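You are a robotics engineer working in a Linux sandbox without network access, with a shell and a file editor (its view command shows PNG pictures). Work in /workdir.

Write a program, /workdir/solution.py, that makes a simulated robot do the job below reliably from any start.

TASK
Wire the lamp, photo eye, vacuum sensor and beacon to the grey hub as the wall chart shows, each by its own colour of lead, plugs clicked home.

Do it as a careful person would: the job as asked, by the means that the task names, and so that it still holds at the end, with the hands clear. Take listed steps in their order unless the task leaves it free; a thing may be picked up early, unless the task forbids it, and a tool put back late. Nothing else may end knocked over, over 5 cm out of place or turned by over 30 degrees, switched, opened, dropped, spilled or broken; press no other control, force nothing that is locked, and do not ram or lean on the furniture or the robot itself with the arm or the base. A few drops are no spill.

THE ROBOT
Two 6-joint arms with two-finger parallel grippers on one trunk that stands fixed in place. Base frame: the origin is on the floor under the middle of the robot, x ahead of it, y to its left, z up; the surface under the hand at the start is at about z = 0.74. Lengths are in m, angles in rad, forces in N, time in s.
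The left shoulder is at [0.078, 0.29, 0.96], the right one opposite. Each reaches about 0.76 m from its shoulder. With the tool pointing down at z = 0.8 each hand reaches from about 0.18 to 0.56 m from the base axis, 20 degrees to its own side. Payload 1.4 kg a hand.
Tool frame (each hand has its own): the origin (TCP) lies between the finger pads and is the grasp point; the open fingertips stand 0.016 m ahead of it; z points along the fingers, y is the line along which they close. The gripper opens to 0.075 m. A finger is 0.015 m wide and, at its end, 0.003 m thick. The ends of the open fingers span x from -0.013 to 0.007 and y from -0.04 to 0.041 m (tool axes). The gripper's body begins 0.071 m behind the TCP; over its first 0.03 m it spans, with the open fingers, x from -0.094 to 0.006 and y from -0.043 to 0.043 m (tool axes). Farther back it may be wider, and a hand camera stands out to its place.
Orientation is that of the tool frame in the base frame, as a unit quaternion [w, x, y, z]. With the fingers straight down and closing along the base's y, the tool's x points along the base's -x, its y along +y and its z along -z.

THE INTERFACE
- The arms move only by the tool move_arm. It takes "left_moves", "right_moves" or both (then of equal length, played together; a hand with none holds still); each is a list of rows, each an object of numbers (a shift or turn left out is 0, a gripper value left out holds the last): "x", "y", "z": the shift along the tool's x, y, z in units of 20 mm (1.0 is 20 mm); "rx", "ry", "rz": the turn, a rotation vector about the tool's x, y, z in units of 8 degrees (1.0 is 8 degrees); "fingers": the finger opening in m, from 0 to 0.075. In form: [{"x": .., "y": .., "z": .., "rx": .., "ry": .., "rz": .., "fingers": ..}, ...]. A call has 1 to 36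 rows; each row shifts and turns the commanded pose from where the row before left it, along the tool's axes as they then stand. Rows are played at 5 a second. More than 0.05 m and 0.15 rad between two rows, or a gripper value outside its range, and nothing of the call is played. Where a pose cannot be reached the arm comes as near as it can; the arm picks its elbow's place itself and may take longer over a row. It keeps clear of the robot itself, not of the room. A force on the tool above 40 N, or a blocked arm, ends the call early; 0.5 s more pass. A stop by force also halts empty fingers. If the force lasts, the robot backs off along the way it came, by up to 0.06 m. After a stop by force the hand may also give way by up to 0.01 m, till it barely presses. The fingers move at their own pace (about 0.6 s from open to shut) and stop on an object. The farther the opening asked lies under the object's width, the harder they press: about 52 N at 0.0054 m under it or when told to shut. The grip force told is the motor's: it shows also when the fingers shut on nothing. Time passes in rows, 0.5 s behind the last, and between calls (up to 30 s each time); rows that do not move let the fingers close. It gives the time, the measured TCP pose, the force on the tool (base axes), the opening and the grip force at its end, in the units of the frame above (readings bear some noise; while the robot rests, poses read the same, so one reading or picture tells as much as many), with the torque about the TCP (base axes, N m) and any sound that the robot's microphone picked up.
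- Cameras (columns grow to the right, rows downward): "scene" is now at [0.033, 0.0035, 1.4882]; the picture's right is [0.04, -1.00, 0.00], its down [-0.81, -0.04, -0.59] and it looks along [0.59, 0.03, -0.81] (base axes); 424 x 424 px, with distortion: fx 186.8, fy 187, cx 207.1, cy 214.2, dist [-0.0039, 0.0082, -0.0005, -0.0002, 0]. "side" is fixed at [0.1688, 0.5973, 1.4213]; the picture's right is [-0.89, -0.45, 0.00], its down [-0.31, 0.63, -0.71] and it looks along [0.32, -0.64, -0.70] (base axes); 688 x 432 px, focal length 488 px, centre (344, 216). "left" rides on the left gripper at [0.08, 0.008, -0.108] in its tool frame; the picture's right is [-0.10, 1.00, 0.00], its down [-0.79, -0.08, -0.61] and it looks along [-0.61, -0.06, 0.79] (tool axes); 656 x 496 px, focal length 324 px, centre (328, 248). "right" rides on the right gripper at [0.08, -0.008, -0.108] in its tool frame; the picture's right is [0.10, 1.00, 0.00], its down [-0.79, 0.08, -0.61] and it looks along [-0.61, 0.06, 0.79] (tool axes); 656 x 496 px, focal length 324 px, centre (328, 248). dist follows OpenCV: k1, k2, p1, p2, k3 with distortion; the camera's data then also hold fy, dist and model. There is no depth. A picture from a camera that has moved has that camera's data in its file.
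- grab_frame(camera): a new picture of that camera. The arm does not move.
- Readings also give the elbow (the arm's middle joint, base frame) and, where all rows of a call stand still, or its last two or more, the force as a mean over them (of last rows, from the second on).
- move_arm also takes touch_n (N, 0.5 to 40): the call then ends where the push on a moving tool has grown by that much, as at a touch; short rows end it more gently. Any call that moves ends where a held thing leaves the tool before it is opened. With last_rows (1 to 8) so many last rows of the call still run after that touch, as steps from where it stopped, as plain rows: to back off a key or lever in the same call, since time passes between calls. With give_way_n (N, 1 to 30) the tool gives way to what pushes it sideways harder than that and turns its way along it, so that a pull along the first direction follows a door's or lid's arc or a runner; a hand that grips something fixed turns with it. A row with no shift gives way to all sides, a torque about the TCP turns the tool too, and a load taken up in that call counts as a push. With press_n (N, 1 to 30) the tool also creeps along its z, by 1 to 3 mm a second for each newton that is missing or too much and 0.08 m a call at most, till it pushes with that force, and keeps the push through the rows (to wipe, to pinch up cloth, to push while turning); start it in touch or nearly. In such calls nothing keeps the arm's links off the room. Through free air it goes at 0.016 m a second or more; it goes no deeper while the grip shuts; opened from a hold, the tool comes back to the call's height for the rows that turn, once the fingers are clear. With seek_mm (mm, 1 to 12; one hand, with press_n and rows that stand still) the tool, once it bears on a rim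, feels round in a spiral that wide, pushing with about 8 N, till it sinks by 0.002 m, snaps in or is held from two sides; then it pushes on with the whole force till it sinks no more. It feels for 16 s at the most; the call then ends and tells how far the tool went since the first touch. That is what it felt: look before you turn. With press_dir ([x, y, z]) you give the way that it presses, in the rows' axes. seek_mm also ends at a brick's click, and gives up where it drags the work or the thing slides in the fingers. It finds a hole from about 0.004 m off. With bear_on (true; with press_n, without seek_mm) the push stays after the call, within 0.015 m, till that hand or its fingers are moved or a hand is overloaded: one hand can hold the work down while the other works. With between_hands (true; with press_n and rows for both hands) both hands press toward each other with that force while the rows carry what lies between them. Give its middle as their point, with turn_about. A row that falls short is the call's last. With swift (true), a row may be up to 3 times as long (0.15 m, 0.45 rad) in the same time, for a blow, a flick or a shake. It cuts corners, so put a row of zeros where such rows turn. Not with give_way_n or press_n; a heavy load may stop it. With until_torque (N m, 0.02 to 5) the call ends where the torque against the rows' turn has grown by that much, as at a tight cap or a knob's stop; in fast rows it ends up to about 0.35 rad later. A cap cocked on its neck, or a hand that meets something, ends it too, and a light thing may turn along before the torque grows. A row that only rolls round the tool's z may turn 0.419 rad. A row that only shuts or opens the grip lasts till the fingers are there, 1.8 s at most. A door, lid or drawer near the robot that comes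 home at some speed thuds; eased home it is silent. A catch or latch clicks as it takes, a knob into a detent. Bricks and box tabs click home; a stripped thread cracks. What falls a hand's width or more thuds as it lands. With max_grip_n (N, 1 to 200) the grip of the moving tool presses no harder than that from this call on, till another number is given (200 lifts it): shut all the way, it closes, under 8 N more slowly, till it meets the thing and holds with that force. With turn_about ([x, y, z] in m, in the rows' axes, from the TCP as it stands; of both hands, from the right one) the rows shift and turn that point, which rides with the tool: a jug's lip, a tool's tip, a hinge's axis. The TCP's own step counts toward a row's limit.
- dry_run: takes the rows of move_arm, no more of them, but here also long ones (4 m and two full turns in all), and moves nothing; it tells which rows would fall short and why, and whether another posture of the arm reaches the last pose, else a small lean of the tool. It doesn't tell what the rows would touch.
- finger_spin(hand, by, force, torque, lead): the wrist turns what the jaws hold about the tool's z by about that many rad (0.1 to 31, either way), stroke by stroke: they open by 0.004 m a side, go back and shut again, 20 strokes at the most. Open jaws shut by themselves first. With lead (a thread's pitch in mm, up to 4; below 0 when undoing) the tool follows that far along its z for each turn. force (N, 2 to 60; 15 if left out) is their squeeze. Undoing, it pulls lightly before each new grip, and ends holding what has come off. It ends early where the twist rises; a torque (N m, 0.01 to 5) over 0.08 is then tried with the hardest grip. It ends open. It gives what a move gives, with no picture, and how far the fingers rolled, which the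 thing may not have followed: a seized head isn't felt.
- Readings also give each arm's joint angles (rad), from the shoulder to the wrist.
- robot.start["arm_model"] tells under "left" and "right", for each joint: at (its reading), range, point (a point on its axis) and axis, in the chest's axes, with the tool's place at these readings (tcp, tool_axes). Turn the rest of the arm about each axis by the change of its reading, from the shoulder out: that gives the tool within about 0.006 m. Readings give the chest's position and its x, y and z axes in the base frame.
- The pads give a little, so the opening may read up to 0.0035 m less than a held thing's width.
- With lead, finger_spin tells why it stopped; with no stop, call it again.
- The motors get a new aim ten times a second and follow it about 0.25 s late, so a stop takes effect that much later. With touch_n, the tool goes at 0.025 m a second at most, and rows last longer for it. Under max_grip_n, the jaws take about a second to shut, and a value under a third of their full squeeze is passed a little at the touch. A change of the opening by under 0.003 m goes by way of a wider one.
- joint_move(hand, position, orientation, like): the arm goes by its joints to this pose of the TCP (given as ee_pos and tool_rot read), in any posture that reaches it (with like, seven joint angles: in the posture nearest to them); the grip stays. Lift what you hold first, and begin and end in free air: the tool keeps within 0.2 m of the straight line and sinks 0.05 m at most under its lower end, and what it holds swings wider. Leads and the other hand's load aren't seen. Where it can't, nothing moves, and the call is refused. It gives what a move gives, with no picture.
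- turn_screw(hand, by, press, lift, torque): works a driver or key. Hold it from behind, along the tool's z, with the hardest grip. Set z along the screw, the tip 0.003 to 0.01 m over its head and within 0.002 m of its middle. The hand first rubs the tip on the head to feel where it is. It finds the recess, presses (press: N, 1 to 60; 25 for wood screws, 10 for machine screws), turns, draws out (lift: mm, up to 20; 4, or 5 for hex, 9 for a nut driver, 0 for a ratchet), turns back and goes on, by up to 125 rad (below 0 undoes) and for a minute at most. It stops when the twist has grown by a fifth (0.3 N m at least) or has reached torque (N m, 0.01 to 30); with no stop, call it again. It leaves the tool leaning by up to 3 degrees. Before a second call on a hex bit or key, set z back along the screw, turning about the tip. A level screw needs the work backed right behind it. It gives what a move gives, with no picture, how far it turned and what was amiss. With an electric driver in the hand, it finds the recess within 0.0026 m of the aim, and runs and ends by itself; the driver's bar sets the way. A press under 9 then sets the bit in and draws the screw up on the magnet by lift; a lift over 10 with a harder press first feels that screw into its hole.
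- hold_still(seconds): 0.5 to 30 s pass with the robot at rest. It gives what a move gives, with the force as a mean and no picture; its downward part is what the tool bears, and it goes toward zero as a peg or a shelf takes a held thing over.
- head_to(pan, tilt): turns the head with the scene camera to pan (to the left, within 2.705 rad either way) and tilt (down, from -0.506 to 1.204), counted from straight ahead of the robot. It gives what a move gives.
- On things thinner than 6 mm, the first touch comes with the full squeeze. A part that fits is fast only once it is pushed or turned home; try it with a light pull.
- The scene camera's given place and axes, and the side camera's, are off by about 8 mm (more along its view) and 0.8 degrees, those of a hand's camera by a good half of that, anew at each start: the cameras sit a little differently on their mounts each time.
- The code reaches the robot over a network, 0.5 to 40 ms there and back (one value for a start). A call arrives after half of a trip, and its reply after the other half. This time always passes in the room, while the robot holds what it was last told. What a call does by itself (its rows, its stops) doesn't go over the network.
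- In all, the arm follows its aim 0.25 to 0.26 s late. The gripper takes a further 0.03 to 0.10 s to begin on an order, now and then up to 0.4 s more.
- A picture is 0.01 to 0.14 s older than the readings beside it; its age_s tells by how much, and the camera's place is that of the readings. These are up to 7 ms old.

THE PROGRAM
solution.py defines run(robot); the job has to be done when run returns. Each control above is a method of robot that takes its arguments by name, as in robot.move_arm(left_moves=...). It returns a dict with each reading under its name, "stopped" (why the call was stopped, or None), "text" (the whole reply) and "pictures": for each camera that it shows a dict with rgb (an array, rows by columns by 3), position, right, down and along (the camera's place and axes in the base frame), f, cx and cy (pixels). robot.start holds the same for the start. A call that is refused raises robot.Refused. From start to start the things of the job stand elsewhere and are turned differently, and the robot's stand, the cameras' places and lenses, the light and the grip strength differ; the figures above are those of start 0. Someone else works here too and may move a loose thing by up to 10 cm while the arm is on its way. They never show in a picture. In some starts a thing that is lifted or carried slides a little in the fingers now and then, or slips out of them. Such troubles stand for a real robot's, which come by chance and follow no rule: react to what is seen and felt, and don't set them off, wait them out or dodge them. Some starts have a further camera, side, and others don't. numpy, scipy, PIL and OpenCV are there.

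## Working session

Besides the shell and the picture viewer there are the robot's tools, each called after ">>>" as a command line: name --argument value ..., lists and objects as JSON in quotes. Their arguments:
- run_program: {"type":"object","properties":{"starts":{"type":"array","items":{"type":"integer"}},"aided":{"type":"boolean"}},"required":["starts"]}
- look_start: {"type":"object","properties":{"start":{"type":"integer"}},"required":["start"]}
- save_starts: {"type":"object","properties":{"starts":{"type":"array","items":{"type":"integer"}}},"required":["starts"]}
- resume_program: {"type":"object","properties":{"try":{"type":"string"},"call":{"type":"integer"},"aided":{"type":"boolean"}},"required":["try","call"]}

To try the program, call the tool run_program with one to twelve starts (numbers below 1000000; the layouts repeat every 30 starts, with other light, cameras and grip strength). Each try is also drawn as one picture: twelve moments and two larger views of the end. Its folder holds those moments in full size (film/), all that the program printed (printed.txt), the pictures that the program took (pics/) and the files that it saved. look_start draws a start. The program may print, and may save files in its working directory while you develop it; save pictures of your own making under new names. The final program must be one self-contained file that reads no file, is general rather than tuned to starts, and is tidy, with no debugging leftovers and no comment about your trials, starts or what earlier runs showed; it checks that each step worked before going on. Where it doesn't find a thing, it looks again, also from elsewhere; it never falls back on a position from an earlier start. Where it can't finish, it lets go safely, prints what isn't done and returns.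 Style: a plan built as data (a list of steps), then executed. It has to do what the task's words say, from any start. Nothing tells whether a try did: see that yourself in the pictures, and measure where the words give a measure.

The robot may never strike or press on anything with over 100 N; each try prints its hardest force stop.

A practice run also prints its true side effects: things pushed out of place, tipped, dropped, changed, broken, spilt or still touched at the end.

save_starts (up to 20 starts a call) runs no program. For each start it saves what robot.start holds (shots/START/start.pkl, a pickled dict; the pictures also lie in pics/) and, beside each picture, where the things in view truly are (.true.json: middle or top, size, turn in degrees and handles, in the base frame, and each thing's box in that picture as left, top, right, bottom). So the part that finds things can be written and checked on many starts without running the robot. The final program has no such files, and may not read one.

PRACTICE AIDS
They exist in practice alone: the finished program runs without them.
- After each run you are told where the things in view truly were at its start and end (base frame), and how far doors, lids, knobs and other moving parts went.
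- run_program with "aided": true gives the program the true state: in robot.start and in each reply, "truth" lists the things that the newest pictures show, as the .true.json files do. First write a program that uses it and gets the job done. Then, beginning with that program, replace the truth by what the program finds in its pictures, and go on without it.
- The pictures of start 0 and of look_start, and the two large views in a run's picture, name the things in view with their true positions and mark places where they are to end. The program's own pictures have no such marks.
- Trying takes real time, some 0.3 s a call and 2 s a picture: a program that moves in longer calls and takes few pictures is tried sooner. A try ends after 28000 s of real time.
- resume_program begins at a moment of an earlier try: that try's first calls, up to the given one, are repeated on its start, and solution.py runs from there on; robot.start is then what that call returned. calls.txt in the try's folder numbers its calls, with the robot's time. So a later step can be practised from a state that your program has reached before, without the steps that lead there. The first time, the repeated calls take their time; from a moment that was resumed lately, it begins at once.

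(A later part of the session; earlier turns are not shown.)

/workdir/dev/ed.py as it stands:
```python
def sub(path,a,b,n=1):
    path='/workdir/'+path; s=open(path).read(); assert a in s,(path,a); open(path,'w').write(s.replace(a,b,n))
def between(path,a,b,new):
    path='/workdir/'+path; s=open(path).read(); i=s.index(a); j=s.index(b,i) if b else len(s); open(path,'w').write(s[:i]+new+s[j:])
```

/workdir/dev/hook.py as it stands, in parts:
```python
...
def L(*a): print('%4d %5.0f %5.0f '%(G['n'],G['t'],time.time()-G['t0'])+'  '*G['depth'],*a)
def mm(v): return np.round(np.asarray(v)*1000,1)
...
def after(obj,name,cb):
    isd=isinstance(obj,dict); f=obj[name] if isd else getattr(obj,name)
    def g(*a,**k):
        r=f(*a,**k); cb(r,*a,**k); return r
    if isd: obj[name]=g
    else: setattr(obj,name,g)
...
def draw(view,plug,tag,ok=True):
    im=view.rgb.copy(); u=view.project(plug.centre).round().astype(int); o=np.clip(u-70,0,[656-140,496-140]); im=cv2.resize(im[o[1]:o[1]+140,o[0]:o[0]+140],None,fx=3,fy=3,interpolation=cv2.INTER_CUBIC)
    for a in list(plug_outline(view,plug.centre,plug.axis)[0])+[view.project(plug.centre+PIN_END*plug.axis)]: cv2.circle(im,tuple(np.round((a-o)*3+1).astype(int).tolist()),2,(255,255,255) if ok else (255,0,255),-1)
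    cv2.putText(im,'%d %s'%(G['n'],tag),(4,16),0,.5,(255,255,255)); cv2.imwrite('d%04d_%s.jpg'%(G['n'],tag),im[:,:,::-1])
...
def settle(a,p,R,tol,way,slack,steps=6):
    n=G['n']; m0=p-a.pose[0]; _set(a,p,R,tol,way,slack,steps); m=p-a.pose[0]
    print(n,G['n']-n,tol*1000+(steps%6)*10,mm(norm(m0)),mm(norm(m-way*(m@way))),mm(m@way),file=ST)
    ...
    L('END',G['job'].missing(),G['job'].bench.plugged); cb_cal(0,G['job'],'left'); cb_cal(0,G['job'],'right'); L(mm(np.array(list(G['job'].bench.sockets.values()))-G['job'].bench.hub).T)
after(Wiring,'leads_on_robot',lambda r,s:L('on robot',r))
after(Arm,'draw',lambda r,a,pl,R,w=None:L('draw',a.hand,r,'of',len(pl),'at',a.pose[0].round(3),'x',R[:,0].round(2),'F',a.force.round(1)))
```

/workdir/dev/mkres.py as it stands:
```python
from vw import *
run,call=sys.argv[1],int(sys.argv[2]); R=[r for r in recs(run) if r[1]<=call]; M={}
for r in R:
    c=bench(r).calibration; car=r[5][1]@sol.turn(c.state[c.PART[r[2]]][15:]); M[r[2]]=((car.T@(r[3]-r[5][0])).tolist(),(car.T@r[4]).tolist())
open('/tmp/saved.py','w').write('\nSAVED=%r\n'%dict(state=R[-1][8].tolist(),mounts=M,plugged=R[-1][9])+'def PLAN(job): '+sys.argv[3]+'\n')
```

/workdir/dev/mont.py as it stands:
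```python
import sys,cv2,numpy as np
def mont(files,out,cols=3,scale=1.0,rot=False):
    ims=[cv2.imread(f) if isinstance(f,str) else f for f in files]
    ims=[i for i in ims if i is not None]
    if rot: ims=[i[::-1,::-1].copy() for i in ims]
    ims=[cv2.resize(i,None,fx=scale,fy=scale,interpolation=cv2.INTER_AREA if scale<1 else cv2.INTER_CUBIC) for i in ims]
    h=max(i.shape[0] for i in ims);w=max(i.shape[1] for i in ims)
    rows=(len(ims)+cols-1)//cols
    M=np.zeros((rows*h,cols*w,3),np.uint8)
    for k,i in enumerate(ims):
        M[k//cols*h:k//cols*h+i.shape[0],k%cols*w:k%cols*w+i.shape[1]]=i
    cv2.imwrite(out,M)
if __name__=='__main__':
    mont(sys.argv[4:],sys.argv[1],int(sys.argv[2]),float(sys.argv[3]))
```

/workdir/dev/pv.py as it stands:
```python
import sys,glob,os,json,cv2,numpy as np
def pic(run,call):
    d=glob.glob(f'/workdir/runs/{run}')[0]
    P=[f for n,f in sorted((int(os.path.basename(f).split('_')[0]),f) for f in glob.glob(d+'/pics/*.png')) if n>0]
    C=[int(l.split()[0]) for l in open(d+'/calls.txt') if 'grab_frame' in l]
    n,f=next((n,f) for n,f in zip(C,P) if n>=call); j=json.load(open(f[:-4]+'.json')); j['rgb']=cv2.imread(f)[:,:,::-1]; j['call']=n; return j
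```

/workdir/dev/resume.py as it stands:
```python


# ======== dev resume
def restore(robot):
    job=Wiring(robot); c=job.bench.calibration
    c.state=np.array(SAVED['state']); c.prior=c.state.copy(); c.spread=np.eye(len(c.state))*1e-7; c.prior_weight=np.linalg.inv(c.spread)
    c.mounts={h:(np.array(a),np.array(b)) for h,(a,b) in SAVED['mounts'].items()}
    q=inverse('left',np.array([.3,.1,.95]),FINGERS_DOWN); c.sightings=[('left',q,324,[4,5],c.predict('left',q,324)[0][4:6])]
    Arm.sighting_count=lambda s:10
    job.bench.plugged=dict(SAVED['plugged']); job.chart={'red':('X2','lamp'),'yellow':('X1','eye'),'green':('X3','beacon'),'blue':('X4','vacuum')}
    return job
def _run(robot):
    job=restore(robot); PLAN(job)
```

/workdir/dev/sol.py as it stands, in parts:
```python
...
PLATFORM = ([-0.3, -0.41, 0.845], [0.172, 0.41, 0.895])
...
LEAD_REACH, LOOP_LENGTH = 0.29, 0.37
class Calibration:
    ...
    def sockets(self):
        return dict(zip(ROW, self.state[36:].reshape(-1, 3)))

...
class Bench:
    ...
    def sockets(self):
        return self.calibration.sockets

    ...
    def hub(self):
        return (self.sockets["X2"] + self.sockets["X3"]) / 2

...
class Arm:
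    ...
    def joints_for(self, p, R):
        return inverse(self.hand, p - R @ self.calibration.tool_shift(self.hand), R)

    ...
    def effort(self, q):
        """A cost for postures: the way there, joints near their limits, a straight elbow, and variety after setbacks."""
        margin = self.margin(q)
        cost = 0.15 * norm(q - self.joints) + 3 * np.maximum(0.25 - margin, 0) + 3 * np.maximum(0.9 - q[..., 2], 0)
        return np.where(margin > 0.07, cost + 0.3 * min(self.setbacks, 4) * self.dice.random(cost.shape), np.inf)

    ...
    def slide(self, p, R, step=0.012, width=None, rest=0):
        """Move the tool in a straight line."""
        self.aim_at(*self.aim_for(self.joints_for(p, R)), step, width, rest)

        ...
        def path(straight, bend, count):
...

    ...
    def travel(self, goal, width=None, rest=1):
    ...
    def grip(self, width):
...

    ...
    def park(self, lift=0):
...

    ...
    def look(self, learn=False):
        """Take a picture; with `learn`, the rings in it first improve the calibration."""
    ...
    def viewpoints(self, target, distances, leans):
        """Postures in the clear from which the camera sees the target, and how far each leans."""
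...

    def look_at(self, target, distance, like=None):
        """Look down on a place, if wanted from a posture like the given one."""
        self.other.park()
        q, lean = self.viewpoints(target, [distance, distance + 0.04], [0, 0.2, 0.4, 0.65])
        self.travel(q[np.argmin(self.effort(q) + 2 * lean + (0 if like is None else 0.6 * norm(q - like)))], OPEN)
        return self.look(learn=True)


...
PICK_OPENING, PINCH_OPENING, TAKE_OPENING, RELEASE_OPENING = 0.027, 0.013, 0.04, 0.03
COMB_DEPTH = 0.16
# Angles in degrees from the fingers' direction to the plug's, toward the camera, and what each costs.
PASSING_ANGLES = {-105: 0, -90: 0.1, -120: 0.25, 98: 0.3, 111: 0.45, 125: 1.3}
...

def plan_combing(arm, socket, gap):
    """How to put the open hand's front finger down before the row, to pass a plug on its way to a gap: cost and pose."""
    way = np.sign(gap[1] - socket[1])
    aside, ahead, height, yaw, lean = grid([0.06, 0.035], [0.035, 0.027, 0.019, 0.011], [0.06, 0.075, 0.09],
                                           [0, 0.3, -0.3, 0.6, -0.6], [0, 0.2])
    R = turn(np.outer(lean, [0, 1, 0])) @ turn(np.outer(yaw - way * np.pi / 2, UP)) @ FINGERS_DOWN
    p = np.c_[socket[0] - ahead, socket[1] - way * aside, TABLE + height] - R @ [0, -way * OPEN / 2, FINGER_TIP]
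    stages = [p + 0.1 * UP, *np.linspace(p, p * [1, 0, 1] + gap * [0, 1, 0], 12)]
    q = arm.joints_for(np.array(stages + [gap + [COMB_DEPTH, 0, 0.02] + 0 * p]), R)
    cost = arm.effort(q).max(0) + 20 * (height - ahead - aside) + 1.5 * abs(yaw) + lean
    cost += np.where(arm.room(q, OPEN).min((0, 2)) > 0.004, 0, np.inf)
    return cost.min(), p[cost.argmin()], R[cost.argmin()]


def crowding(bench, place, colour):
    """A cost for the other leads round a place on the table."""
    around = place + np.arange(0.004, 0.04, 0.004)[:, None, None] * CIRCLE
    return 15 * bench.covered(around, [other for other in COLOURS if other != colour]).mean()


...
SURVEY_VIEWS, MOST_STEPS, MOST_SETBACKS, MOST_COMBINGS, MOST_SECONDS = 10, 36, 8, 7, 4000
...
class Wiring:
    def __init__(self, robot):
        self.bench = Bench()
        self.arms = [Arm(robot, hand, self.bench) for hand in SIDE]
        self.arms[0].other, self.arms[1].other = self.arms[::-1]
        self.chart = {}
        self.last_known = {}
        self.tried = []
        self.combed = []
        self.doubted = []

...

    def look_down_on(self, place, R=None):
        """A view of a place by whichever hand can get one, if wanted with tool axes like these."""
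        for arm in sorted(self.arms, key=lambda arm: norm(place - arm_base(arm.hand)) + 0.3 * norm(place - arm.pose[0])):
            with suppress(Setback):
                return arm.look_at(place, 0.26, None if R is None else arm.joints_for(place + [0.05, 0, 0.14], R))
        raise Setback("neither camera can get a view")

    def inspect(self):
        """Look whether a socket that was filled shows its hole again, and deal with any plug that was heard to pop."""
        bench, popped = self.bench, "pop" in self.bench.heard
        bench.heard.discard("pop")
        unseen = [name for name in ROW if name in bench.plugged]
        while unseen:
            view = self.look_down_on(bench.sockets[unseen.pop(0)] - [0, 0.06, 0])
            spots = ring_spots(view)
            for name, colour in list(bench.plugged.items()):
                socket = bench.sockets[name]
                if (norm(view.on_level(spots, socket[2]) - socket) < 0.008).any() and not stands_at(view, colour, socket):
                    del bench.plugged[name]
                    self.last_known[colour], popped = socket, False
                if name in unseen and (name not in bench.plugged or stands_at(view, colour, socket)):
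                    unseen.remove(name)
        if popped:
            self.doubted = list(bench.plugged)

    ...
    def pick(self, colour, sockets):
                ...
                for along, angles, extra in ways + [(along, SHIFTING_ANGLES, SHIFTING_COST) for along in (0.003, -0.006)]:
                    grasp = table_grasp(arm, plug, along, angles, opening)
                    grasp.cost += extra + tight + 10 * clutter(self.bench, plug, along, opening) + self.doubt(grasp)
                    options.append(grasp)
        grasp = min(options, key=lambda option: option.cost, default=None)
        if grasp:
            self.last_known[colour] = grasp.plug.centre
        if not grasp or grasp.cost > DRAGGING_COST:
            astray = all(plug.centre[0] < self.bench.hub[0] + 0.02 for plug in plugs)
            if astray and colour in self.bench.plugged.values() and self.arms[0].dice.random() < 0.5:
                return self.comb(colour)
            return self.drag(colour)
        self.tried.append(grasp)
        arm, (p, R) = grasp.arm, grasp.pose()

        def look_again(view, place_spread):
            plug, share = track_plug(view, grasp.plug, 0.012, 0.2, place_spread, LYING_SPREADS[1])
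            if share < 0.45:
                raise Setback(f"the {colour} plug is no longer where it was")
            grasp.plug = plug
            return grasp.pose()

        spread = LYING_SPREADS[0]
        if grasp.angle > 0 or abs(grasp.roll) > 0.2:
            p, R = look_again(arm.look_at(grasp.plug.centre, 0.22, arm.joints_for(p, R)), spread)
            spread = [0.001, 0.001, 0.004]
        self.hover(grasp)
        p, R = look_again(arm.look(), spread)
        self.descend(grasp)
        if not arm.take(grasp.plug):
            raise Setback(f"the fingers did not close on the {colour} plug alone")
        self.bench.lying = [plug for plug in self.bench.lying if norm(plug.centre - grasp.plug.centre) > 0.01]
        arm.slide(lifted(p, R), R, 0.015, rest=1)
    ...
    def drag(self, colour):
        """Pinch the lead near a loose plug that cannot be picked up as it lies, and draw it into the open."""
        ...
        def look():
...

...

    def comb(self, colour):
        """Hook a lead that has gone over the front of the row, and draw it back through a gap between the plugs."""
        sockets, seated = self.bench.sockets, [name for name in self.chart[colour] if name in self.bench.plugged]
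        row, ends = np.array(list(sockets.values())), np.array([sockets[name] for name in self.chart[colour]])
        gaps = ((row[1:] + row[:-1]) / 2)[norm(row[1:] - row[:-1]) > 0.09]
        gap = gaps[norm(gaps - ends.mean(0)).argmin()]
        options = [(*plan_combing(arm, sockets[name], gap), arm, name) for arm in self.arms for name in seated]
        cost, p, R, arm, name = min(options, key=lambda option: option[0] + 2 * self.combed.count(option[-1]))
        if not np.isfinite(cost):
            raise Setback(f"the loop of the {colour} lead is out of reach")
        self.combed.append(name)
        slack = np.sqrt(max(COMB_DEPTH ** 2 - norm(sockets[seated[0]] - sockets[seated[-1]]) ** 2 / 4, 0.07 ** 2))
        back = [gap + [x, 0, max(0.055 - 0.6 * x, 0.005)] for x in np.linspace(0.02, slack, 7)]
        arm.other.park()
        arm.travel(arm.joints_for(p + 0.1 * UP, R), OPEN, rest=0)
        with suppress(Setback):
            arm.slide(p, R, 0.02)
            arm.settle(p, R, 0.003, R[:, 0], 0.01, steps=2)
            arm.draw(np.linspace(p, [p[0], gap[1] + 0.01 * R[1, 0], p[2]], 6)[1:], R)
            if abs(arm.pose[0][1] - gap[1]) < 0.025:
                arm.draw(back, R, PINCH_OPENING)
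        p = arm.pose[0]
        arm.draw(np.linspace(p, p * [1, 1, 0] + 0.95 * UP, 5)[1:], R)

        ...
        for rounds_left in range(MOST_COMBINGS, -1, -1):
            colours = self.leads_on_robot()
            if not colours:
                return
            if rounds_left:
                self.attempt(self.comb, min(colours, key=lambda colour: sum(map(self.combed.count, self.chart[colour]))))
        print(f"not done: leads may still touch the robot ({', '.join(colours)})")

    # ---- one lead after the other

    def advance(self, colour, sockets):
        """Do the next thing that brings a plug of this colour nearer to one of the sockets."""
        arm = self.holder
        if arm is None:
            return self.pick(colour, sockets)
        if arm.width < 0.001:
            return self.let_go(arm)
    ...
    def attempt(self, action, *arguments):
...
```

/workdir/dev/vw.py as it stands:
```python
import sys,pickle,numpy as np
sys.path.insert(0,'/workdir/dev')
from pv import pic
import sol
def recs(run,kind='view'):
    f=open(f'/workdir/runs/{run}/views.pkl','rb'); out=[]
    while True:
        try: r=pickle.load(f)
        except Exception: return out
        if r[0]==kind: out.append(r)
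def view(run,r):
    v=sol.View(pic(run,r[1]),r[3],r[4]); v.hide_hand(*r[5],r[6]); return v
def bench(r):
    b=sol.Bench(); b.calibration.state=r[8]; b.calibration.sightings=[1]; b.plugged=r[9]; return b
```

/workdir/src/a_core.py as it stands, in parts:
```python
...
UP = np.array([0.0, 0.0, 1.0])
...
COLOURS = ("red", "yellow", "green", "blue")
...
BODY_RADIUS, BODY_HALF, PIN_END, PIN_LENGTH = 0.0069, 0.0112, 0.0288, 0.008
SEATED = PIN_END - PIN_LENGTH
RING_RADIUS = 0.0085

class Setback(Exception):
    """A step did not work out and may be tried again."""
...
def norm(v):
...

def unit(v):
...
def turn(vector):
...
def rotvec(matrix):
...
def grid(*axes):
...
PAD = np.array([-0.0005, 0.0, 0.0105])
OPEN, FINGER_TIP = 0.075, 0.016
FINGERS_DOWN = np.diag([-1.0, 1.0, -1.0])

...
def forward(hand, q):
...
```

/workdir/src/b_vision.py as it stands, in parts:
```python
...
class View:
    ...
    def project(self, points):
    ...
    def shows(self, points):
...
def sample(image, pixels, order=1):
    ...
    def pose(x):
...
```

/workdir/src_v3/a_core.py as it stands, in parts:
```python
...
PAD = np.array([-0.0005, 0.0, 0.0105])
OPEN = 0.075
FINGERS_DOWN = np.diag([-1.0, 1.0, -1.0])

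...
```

View /tmp/m.png

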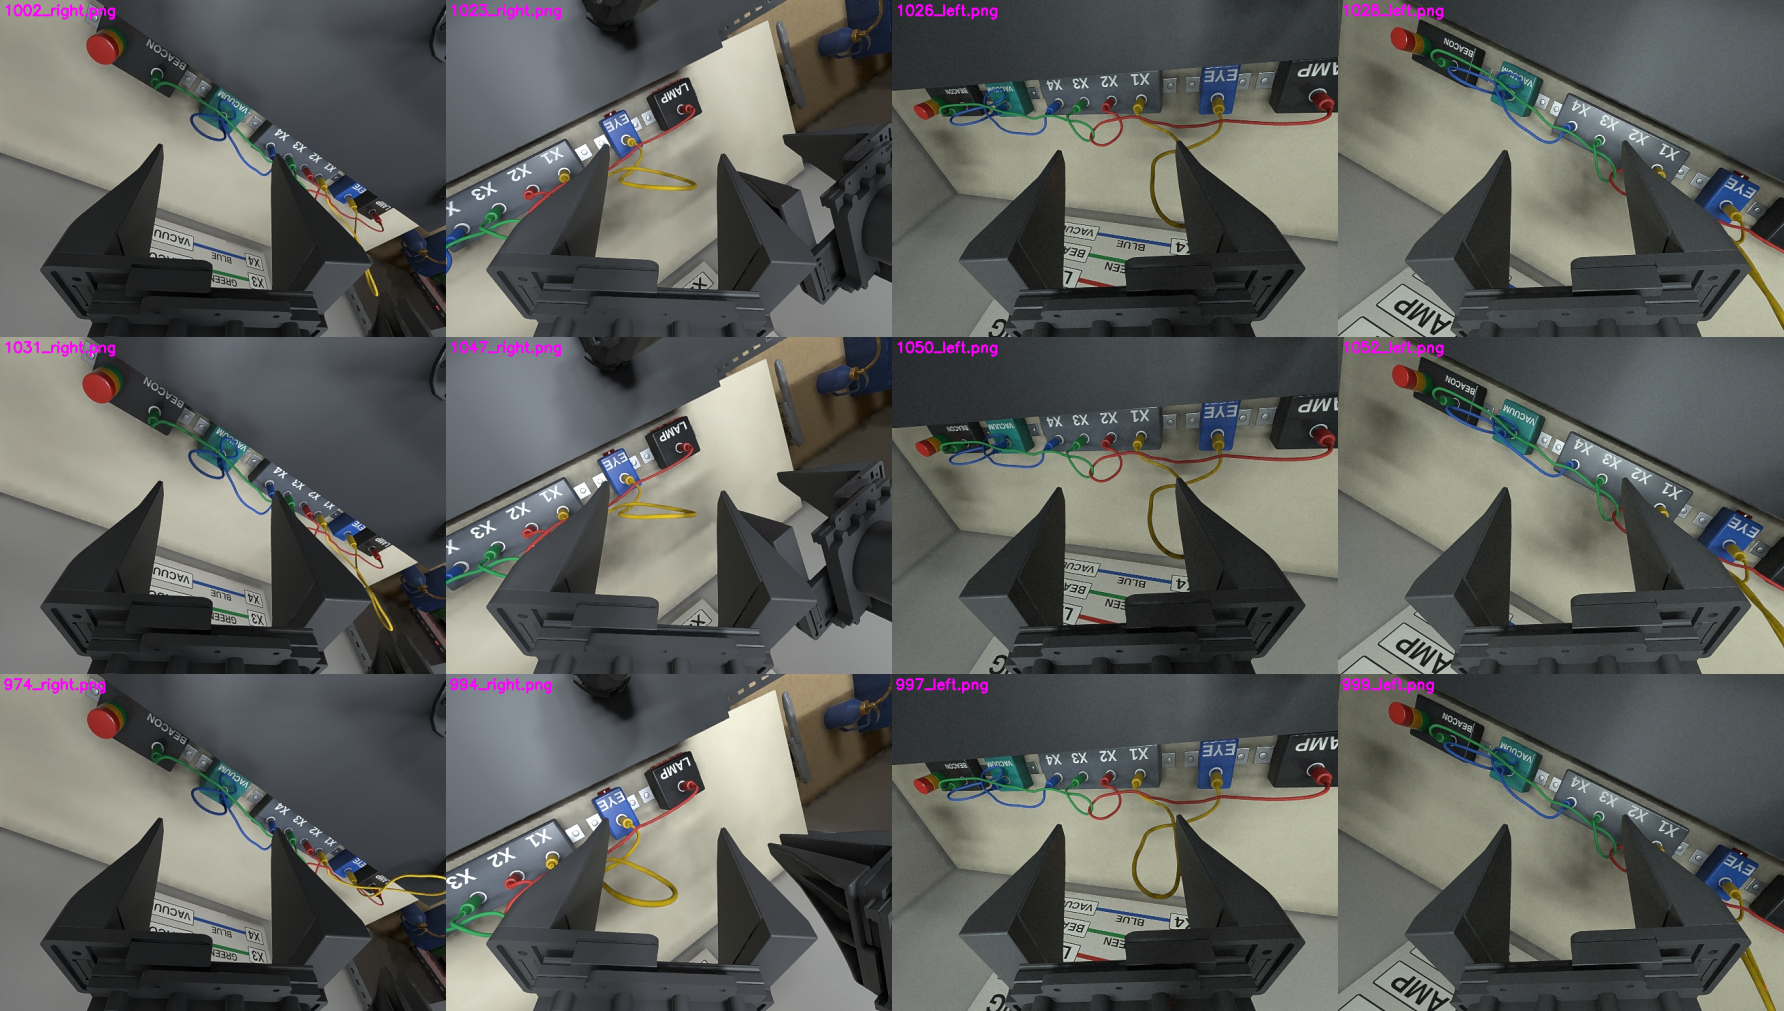

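```bash
cd /workdir/dev; python3 - <<'E'
import glob,cv2,os
from mont import mont
from vw import *
P=sorted((f for f in glob.glob('/workdir/runs/019_start47/pics/*.png') if 'left' in f or 'right' in f),key=lambda f:int(os.path.basename(f).split('_')[0]))
ims=[]
for f in [P[i] for i in (0,1,4,5,8,9,12,13,16,17,20,21)]:
    im=cv2.imread(f); cv2.putText(im,os.path.basename(f),(5,22),0,.7,(255,0,255),2); ims.append(im)
mont(ims,'/tmp/m.png',4,.6)
R=recs('019_start47')
for i in range(0,32,4):
    T={}
    for r in R[i:i+4]:
        for t in r[7]:
            if 'plug' in t['name']: T[round(t['centre'][1]*25)]=t
    print(R[i][1],' '.join('%s %.1f/%s'%(t['name'][0],t['centre'][2]*1000,t.get('tilt')) for k,t in sorted(T.items())))
print([r[3].round(2) for r in R[:4]]); print(R[0][7][:2])
E
```

```text
2 g 787.0/5 b 792.0/1 b 788.0/1 g 788.0/2 r 789.0/2 y 788.0/1 y 798.0/1 r 797.0/4
31 g 787.0/5 b 792.0/1 b 788.0/1 g 788.0/2 r 789.0/2 y 790.0/3 y 798.0/4 r 797.0/4
58 g 787.0/5 b 792.0/1 b 788.0/1 g 788.0/2 r 789.0/2 y 790.0/3 y 798.0/4 r 797.0/4
84 g 787.0/5 b 792.0/1 b 789.0/4 g 788.0/2 r 789.0/2 y 790.0/3 y 798.0/4 r 797.0/4
110 g 787.0/5 b 792.0/2 b 790.0/4 g 788.0/2 r 789.0/2 y 790.0/3 y 798.0/4 r 797.0/4
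138 g 787.0/4 b 792.0/2 b 790.0/4 g 788.0/2 r 789.0/2 y 790.0/3 y 798.0/4 r 797.0/4
166 g 787.0/5 b 792.0/2 b 791.0/4 g 788.0/2 r 789.0/2 y 790.0/3 y 798.0/4 r 797.0/4
190 g 787.0/4 b 794.0/4 b 791.0/4 g 788.0/2 r 789.0/2 y 790.0/2 y 798.0/3 r 797.0/4
[array([0.17, 0.19, 1.15]), array([0.1 , 0.22, 1.11]), array([0.17, 0.04, 1.13]), array([ 0.1 , -0.24,  1.11])]
[{'name': 'yellow lead', 'centre': [0.149, 0.202, 0.864], 'corners': [[0.225, 0.257, 0.84], [0.064, 0.211, 0.893], [0.063, 0.194, 0.879], [0.225, 0.145, 0.812]], 'top_z': 0.895}, {'name': 'yellow plug', 'centre': [0.225, 0.255, 0.798], 'size': [0.014, 0.014, 0.052], 'yaw': -110.0, 'tilt': 1, 'foot_top_z': [0.772, 0.824]}]
```

View /tmp/m.png

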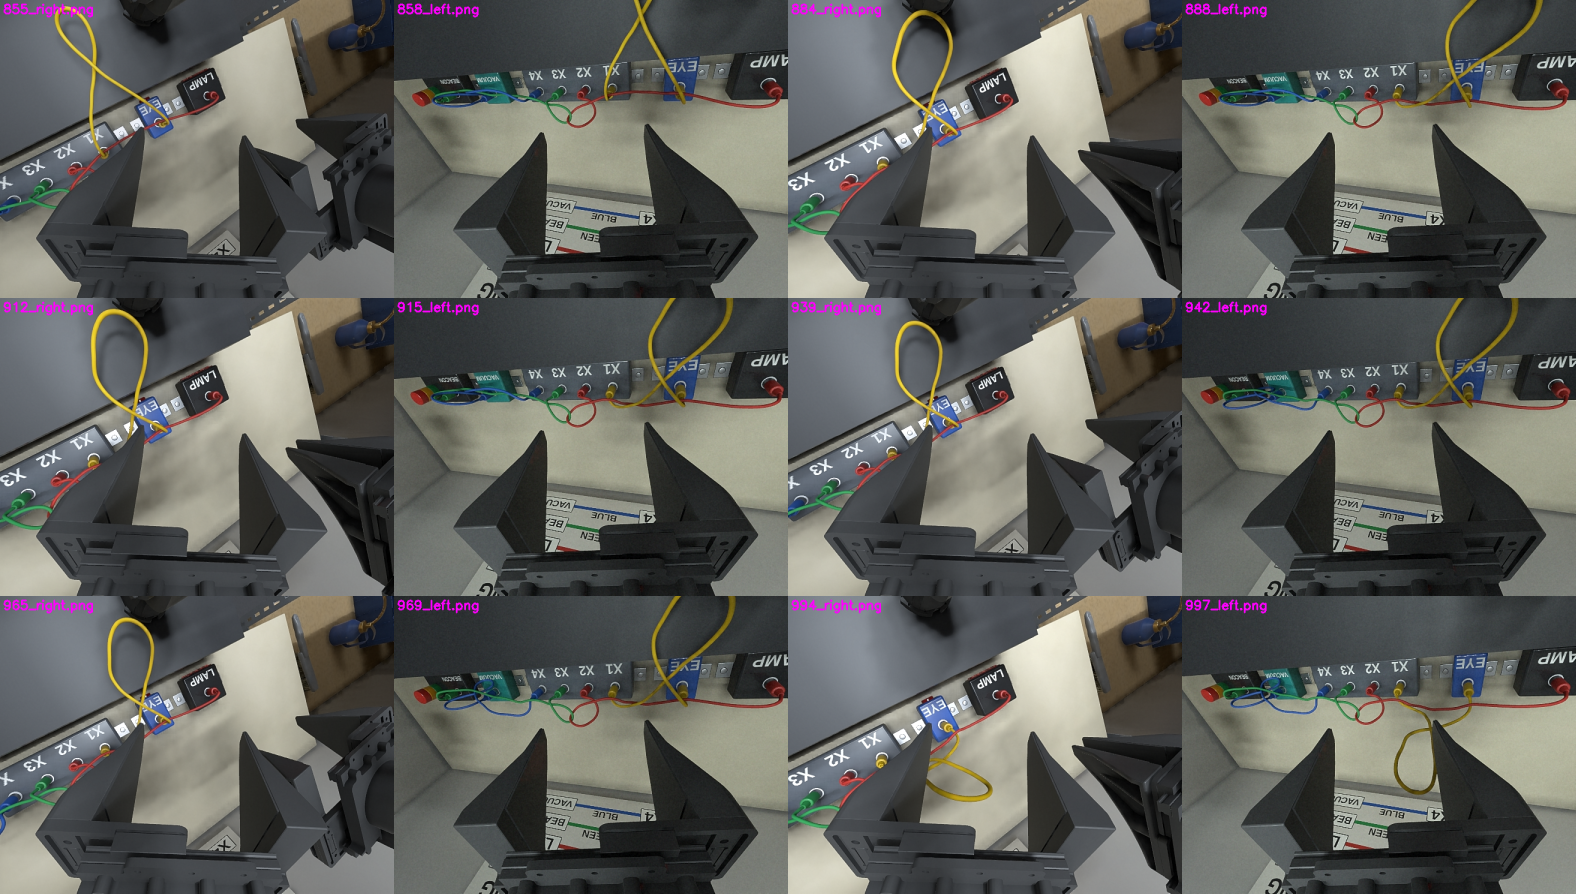

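```bash
cd /workdir/dev && cat > /tmp/e2.py <<'E'
from ed import *
B,C,D,E_,F=('src/%s.py'%n for n in ('b_vision','c_world','d_arm','e_job','f_job'))
between(E_,'def plan_combing(','def crowding(','')
sub(E_,"COMB_DEPTH = 0.16\n","")
sub('src/a_core.py',"OPEN, FINGER_TIP = 0.075, 0.016\n","OPEN = 0.075\n")
between(F,"            astray = all(","            return self.drag(colour)","")
sub(F,"        self.combed = []\n","")
between(D,'    def look_at(',None,'''    def best_viewpoint(self, target, distance, like=None):
        """The cost and the posture for looking down on a place, if wanted from a posture like the given one."""
        q, lean = self.viewpoints(target, [distance, distance + 0.04], [0, 0.2, 0.4, 0.65])
        cost = self.effort(q) + 2 * lean + 4 * lean ** 2 + (0 if like is None else 0.6 * norm(q - like))
        return cost.min(), q[cost.argmin()]

    def look_at(self, target, distance, like=None):
        self.other.park()
        self.travel(self.best_viewpoint(target, distance, like)[1], OPEN)
        return self.look(learn=True)
''')
between(F,'    def look_down_on(','    def inspect(','''    def look_down_on(self, place, R=None):
        """A view of a place by the hand that gets the better one, if wanted with tool axes like these."""
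        def like(arm):
            return None if R is None else arm.joints_for(place + [0.08, 0, 0.1], R)

        def cost(arm):
            with suppress(Setback):
                return arm.best_viewpoint(place, 0.26, like(arm))[0]
            return np.inf

        for arm in sorted(self.arms, key=cost):
            with suppress(Setback):
                return arm.look_at(place, 0.26, like(arm))
        raise Setback("neither camera can get a view")

''')
between(F,'    def comb(','    # ---- one lead after the other','''    def loops_on_robot(self):
        """For each connected lead that reaches the edge of the robot's platform, places on it just short of that."""
        edge = np.array([PLATFORM[1][0], self.bench.hub[1], 0.87])
        x, y, z = grid(np.r_[-12:19:6], np.r_[-340:340:2], np.r_[-50:50:4])
        places = edge + np.c_[x, y, z] / 1000
        hits, bare = dict.fromkeys(COLOURS, 0), False
        for across in (0.22, 0.07, -0.07, -0.22):
            view = self.look_down_on(edge + [0.025, across, 0], FINGERS_DOWN)
            shown = view.shows(places) & (unit(view.place - places)[:, 2] > 0.7)
            near = {colour: sample(cv2.dilate(view.mask[colour], np.ones((7, 7))), view.project(places), 0) for colour in COLOURS}
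            hits = {colour: hits[colour] + near[colour] * shown for colour in COLOURS}
            bare |= shown & (sum(near.values()) == 0)
        loops = {}
        for colour, ends in self.chart.items():
            detour = sum(norm(places - self.bench.sockets[end] - PLUG_TOP) for end in ends)
            lead = (hits[colour] > 1) & ~bare & (detour < LOOP_LENGTH)
            if (lead & (x <= 6) & (abs(z + 5) < 25)).any():
                loops[colour] = places[lead & (x == x[lead].max())]
        return loops

    def comb(self, colour, places):
        """Pinch a lead by the platform's edge and swing it back over its plugs, without drawing it taut."""
        inside = abs(places[:, None, 1] - places[:, 1] - 0.026) <= 0.027
        places = places[inside[:, inside.sum(0).argmax()]]
        pinch = np.array([PLATFORM[1][0] + 0.02, (places[:, 1].min() + places[:, 1].max()) / 2, np.median(places[:, 2])])
        pivot = self.bench.hub * [1, 0, 1] + pinch * [0, 1, 0] + PLUG_TOP
        swing = 1.1 - np.arctan2(*(pinch - pivot)[::2])
        arc = pivot + np.linspace(1, 0.85, 6)[:, None] * (turn(np.linspace(0, [0, swing, 0], 6)) @ (pinch - pivot))
        arc[:, 2] = np.maximum(arc[:, 2], pivot[2] + 0.03)
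        R = FINGERS_DOWN
        arm = min(self.arms, key=lambda arm: arm.effort(arm.joints_for(np.r_[arc, arc + 0.06 * UP], R)).max())
        arm.other.park()
        arm.travel(arm.joints_for(arc[0] + [0.02, 0, 0.08], R), OPEN, rest=0)
        with suppress(Setback):
            arm.slide(arc[0] + 0.03 * UP, R)
            arm.settle(arc[0], R, 0.004, UP, 0.004, steps=2)
        arm.grip(0)
        if arm.draw(arc[1:], R) < len(arc[1:]):
            self.doubted += [name for name in self.chart[colour] if name not in self.doubted]
        arm.grip(RELEASE_OPENING)
        arm.slide(arm.pose[0] + [0.02, 0, 0.1], R, 0.02)

    def tidy(self):
        for rounds_left in range(MOST_COMBINGS, -1, -1):
            if not (loops := list(self.loops_on_robot().items())):
                return
            if rounds_left:
                self.attempt(self.comb, *loops[rounds_left % len(loops)])
        print("not done: a lead may still touch the robot")

''')
sub('dev/hook.py',"after(Wiring,'leads_on_robot',lambda r,s:L('on robot',r))","after(Wiring,'loops_on_robot',lambda r,s:L('on robot',{c:(len(p),mm(p.min(0)).round(),mm(p.max(0)).round()) for c,p in r.items()}))")
E
PYTHONPATH=. python3 /tmp/e2.py; ./build.sh; python3 mkres.py 018_start47 793 "job.execute([('tidy',),('stand_clear',)])"; cd ..; dev/build.sh dev/hook.py dev/resume.py /tmp/saved.py
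cat > dev/rp.py <<'E'
import glob,cv2,os,sys
from mont import mont
from vw import *
run=sys.argv[1]
P=sorted((f for f in glob.glob('/workdir/runs/%s/pics/*.png'%run) if 'left' in f or 'right' in f),key=lambda f:int(os.path.basename(f).split('_')[0]))
R=recs(run); P=P[-len(R):]; ims=[]
for i in eval(sys.argv[4]):
    if i>=len(P): break
    im=cv2.imread(P[i]); cv2.putText(im,'%d %s %s'%(R[i][1],R[i][2],R[i][3].round(2)),(5,22),0,.7,(255,0,255),2); ims.append(im)
mont(ims,'/tmp/m.png',int(sys.argv[2]),float(sys.argv[3]))
E
```

```text
(no output)
```

>>> resume_program --try "018_start47" --call 793 --aided true

```text
start 47: the program ran to its end; ended at 1056 s after 8 calls; force stops 0; side effects: yellow lead is still touched; picture: runs/020_start47/film.png
truly, at the start (base frame, m): yellow lead middle [0.291, -0.187, 0.742]; yellow plug middle [0.341, -0.064, 0.747], turned -27.0 degrees; yellow plug middle [0.301, -0.05, 0.747], turned -76.0 degrees; red lead middle [0.317, 0.305, 0.742]; red plug middle [0.343, 0.172, 0.747], turned 23.0 degrees; red plug middle [0.3, 0.173, 0.747], turned 28.0 degrees; green lead middle [0.345, 0.178, 0.743]; green plug middle [0.33, 0.039, 0.747], turned -10.0 degrees; green plug middle [0.293, 0.059, 0.747], turned -9.0 degrees; blue lead middle [0.444, -0.15, 0.742]; blue plug middle [0.453, -0.015, 0.747], turned -8.0 degrees; blue plug middle [0.411, -0.019, 0.747], turned -164.0 degrees
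truly, at the end (base frame, m): yellow lead middle [0.149, 0.202, 0.864]; yellow plug middle [0.225, 0.255, 0.798], turned -110.0 degrees; yellow plug middle [0.225, 0.145, 0.788], turned -45.0 degrees; red lead middle [0.23, 0.192, 0.83]; red plug middle [0.224, 0.095, 0.789], turned -57.0 degrees; red plug middle [0.225, 0.368, 0.797], turned 103.0 degrees; green lead middle [0.219, -0.052, 0.827]; green plug middle [0.225, 0.044, 0.788], turned 74.0 degrees; green plug middle [0.225, -0.236, 0.787], turned -174.0 degrees; blue lead middle [0.209, -0.114, 0.829]; blue plug middle [0.225, -0.12, 0.792], turned -13.0 degrees; blue plug middle [0.225, -0.005, 0.788], turned -31.0 degrees
```

```bash
cd /workdir; d=$(ls -d runs/* | tail -1); echo $d; cut -c1-200 $d/log.txt | grep -v "stops so far\| cal " | head -40; cd dev; python3 rp.py $(basename $d) 4 .55 'range(12)'
```

```text
runs/020_start47
Traceback (most recent call last):
  File "solution.py", line 1859, in run
    try: _run(Spy(robot))
         ~~~~^^^^^^^^^^^^
  File "solution.py", line 1876, in _run
    job=restore(robot); PLAN(job)
                        ~~~~^^^^^
  File "solution.py", line 1879, in PLAN
    def PLAN(job): job.execute([('tidy',),('stand_clear',)])
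                   ~~~~~~~~~~~^^^^^^^^^^^^^^^^^^^^^^^^^^^^^^
  File "solution.py", line 1753, in execute
    getattr(self, name)(*arguments)
    ~~~~~~~~~~~~~~~~~~~^^^^^^^^^^^^
  File "solution.py", line 1665, in tidy
    if not (loops := list(self.loops_on_robot().items())):
                          ~~~~~~~~~~~~~~~~~~~^^
  File "solution.py", line 1795, in g
    r=f(*a,**k); cb(r,*a,**k); return r
  File "solution.py", line 1635, in loops_on_robot
    detour = sum(norm(places - self.bench.sockets[end] - PLUG_TOP) for end in ends)
  File "solution.py", line 1635, in <genexpr>
    detour = sum(norm(places - self.bench.sockets[end] - PLUG_TOP) for end in ends)
                                                         ^^^^^^^^
NameError: name 'PLUG_TOP' is not defined
   8  1056    20  END [] {'X2': 'red', 'lamp': 'red', 'X3': 'green', 'beacon': 'green', 'X1': 'yellow', 'eye': 'yellow', 'X4': 'blue', 'vacuum': 'blue'}
   8  1056    20  [[  -2.7   -1.5   -0.7   -0.2    0.2    0.7    1.9    2.8]
 [ 299.8  185.1   75.    25.1  -25.1  -74.9 -189.9 -308.4]
 [   8.8    8.6    0.2    0.1   -0.1   -0.3    3.3   -3.4]]
```

View /tmp/m.png

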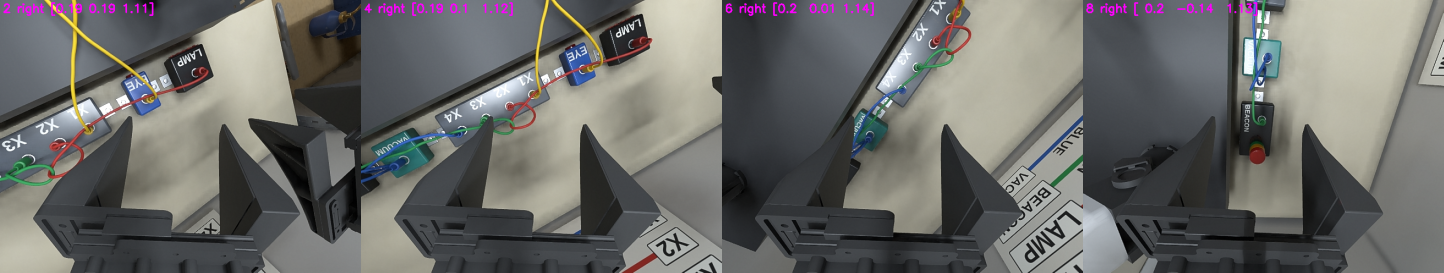

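```bash
cd /workdir/dev && cat > /tmp/e3.py <<'E'
from ed import *
B,C,D,E_,F=('src/%s.py'%n for n in ('b_vision','c_world','d_arm','e_job','f_job'))
sub('src/a_core.py',"SEATED = PIN_END - PIN_LENGTH\n","SEATED, PLUG_TOP = PIN_END - PIN_LENGTH, 0.048 * UP\n")
between(D,'    def best_viewpoint(',None,'''    def best_viewpoint(self, target, distance, like=None):
        """The cost and the posture for looking down on a place, if wanted with tool axes like the given ones."""
        q, lean = self.viewpoints(target, [distance, distance + 0.04], [0, 0.2, 0.4, 0.65])
        cost = self.effort(q) + 2 * lean + 2 * lean ** 2
        if like is not None:
            cost += 1.2 * norm(rotvec(like.T @ forward(self.hand, q)[1]))
        return cost.min(), q[cost.argmin()]

    def look_at(self, target, distance, like=None):
        self.other.park()
        self.travel(self.best_viewpoint(target, distance, like)[1], OPEN)
        return self.look(learn=True)
''')
between(F,'    def look_down_on(','    def inspect(','''    def look_down_on(self, place, like=None):
        """A view of a place by the hand that gets the better one."""
        def cost(arm):
            with suppress(Setback):
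                return arm.best_viewpoint(place, 0.26, like)[0]
            return np.inf

        for arm in sorted(self.arms, key=cost):
            with suppress(Setback):
                return arm.look_at(place, 0.26, like)
        raise Setback("neither camera can get a view")

''')
sub(F,"arm.look_at(grasp.plug.centre, 0.22, arm.joints_for(p, R))","arm.look_at(grasp.plug.centre, 0.22, R)")
sub(F,"for across in (0.22, 0.07, -0.07, -0.22):","for across in (0.26, 0.12, 0, -0.12, -0.26):")
sub(F,"(hits[colour] > 1) & ~bare","(hits[colour] > 0) & ~bare")
E
PYTHONPATH=. python3 /tmp/e3.py; cd ..; dev/build.sh dev/hook.py dev/resume.py /tmp/saved.py
cat > dev/names.py <<'E'
# poor man's pyflakes: undefined globals and unused top-level names
import ast,builtins,symtable,re
s=open('/workdir/dev/sol.py').read(); top=symtable.symtable(s,'s','exec'); G={x.get_name() for x in top.get_symbols() if x.is_assigned() or x.is_imported() or x.is_namespace()}
def walk(t):
    for x in t.get_symbols():
        n=x.get_name()
        if x.is_global() and x.is_referenced() and n not in G and not hasattr(builtins,n): print('undefined',n,t.get_name())
    for c in t.get_children(): walk(c)
walk(top)
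for n in list(G)+re.findall(r'def (\w+)',s):
    if len(re.findall(r'\b%s\b'%n,s))<2 and n not in('run','__init__'): print('unused',n)
print(len(s.split('\n')),'lines; longest',max(map(len,s.split('\n'))))
E
python3 dev/names.py
```

```text
1766 lines; longest 130
```

>>> resume_program --try "018_start47" --call 793 --aided true

```text
start 47: the program ran to its end; ended at 1257 s after 173 calls; force stops 0; side effects: yellow lead is still touched; picture: runs/021_start47/film.png
truly, at the start (base frame, m): yellow lead middle [0.291, -0.187, 0.742]; yellow plug middle [0.341, -0.064, 0.747], turned -27.0 degrees; yellow plug middle [0.301, -0.05, 0.747], turned -76.0 degrees; red lead middle [0.317, 0.305, 0.742]; red plug middle [0.343, 0.172, 0.747], turned 23.0 degrees; red plug middle [0.3, 0.173, 0.747], turned 28.0 degrees; green lead middle [0.345, 0.178, 0.743]; green plug middle [0.33, 0.039, 0.747], turned -10.0 degrees; green plug middle [0.293, 0.059, 0.747], turned -9.0 degrees; blue lead middle [0.444, -0.15, 0.742]; blue plug middle [0.453, -0.015, 0.747], turned -8.0 degrees; blue plug middle [0.411, -0.019, 0.747], turned -164.0 degrees
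truly, at the end (base frame, m): yellow lead middle [0.149, 0.201, 0.864]; yellow plug middle [0.225, 0.255, 0.798], turned -109.0 degrees; yellow plug middle [0.225, 0.145, 0.788], turned -46.0 degrees; red lead middle [0.23, 0.192, 0.83]; red plug middle [0.224, 0.095, 0.789], turned -57.0 degrees; red plug middle [0.225, 0.368, 0.797], turned 103.0 degrees; green lead middle [0.219, -0.052, 0.827]; green plug middle [0.225, 0.044, 0.788], turned 74.0 degrees; blue lead middle [0.209, -0.114, 0.829]; blue plug middle [0.225, -0.12, 0.792], turned -13.0 degrees; blue plug middle [0.225, -0.005, 0.788], turned -31.0 degrees
```

```bash
cd /workdir; d=$(ls -d runs/* | tail -1); echo $d; cut -c1-200 $d/log.txt | grep -v "stops so far\| cal " | head -40; cd dev; python3 rp.py $(basename $d) 5 .5 'range(15)'
```

```text
runs/021_start47
  10  1058    22  on robot {'red': (14, array([190., 152., 912.]), array([190., 220., 916.])), 'yellow': (136, array([190., 152., 840.]), array([190., 262., 916.]))}
  10  1058    22  > comb yellow .
  15  1065    34    grip left w 0.0 F [-0.2 -0.4  0.7] at [0.191 0.234 0.882] z [-0.  0. -1.]
  20  1070    42    draw left 5 of 5 at [0.272 0.233 0.854] x [-1.  0.  0.] F [-1.   0.1  0.2]
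  33  1085    73  on robot {'red': (8, array([190., 152., 916.]), array([190., 216., 916.])), 'yellow': (136, array([190., 152., 840.]), array([190., 260., 916.]))}
  33  1085    73  > comb red .
  38  1093    87    grip left w 0.0 F [-0.2 -0.4  0.7] at [0.192 0.213 0.917] z [-0.  0. -1.]
  43  1098    96    draw left 5 of 5 at [0.297 0.209 0.864] x [-1.  0.  0.] F [-1.1 -0.4 -0.4]
  56  1114   124  on robot {'red': (9, array([190., 152., 908.]), array([190., 208., 916.])), 'yellow': (138, array([190., 152., 836.]), array([190., 262., 916.]))}
  56  1114   124  > comb yellow .
  61  1121   135    grip left w 0.0 F [-0.3  0.1  0.4] at [0.19  0.235 0.885] z [-0.01  0.01 -1.  ]
  66  1126   142    draw left 5 of 5 at [0.273 0.232 0.854] x [-1.  0.  0.] F [-1.8  0.4 -0.6]
  79  1141   170  on robot {'red': (16, array([190., 152., 908.]), array([190., 218., 916.])), 'yellow': (137, array([190., 152., 840.]), array([190., 262., 916.]))}
  79  1141   170  > comb red .
  84  1149   183    grip left w 0.0 F [-0.1  0.   0.6] at [0.192 0.153 0.914] z [-0.  0. -1.]
  89  1155   192    draw left 5 of 5 at [0.294 0.151 0.864] x [-1.  0.  0.] F [-1.2  0.8  0.1]
 102  1170   226  on robot {'red': (5, array([190., 152., 912.]), array([190., 156., 916.])), 'yellow': (137, array([190., 152., 840.]), array([190., 262., 916.]))}
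 102  1170   226  > comb yellow .
 107  1178   242    grip left w 0.0 F [-0.  -0.1  0.6] at [0.191 0.237 0.886] z [-0.  0. -1.]
 112  1182   251    draw left 5 of 5 at [0.271 0.235 0.853] x [-1.  0.  0.] F [-2.3  0.8  0.7]
 125  1197   286  on robot {'red': (5, array([190., 152., 916.]), array([190., 210., 916.])), 'yellow': (135, array([190., 152., 840.]), array([190., 260., 916.]))}
 125  1197   286  > comb red .
 130  1206   304    grip left w 0.0 F [-0.2  0.3  0.4] at [0.191 0.185 0.916] z [-0.    0.01 -1.  ]
 135  1211   315    draw left 5 of 5 at [0.299 0.179 0.866] x [-1.  0.  0.] F [-0.8  0.   1.5]
 148  1226   355  on robot {'red': (3, array([190., 152., 916.]), array([190., 156., 916.])), 'yellow': (138, array([190., 152., 836.]), array([190., 262., 916.]))}
 148  1226   355  > comb yellow .
 153  1234   370    grip left w 0.0 F [0.1 0.6 0.5] at [0.19  0.233 0.884] z [-0.  0. -1.]
 158  1239   380    draw left 5 of 5 at [0.272 0.233 0.856] x [-1.  0.  0.] F [-1.2 -0.3  1.2]
 171  1254   417  on robot {'red': (6, array([190., 152., 912.]), array([190., 208., 916.])), 'yellow': (140, array([190., 152., 840.]), array([190., 262., 916.]))}
not done: a lead may still touch the robot
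 173  1257   424  END [] {'X2': 'red', 'lamp': 'red', 'X3': 'green', 'beacon': 'green', 'X1': 'yellow', 'eye': 'yellow', 'X4': 'blue', 'vacuum': 'blue'}
 173  1257   424  [[  -2.7   -1.6   -0.8   -0.2    0.2    0.5    1.9    2.9]
 [ 299.9  185.    74.9   25.   -25.   -75.  -190.  -308.1]
 [   9.     8.8    0.2    0.1   -0.1   -0.3    3.4   -3.4]]
```

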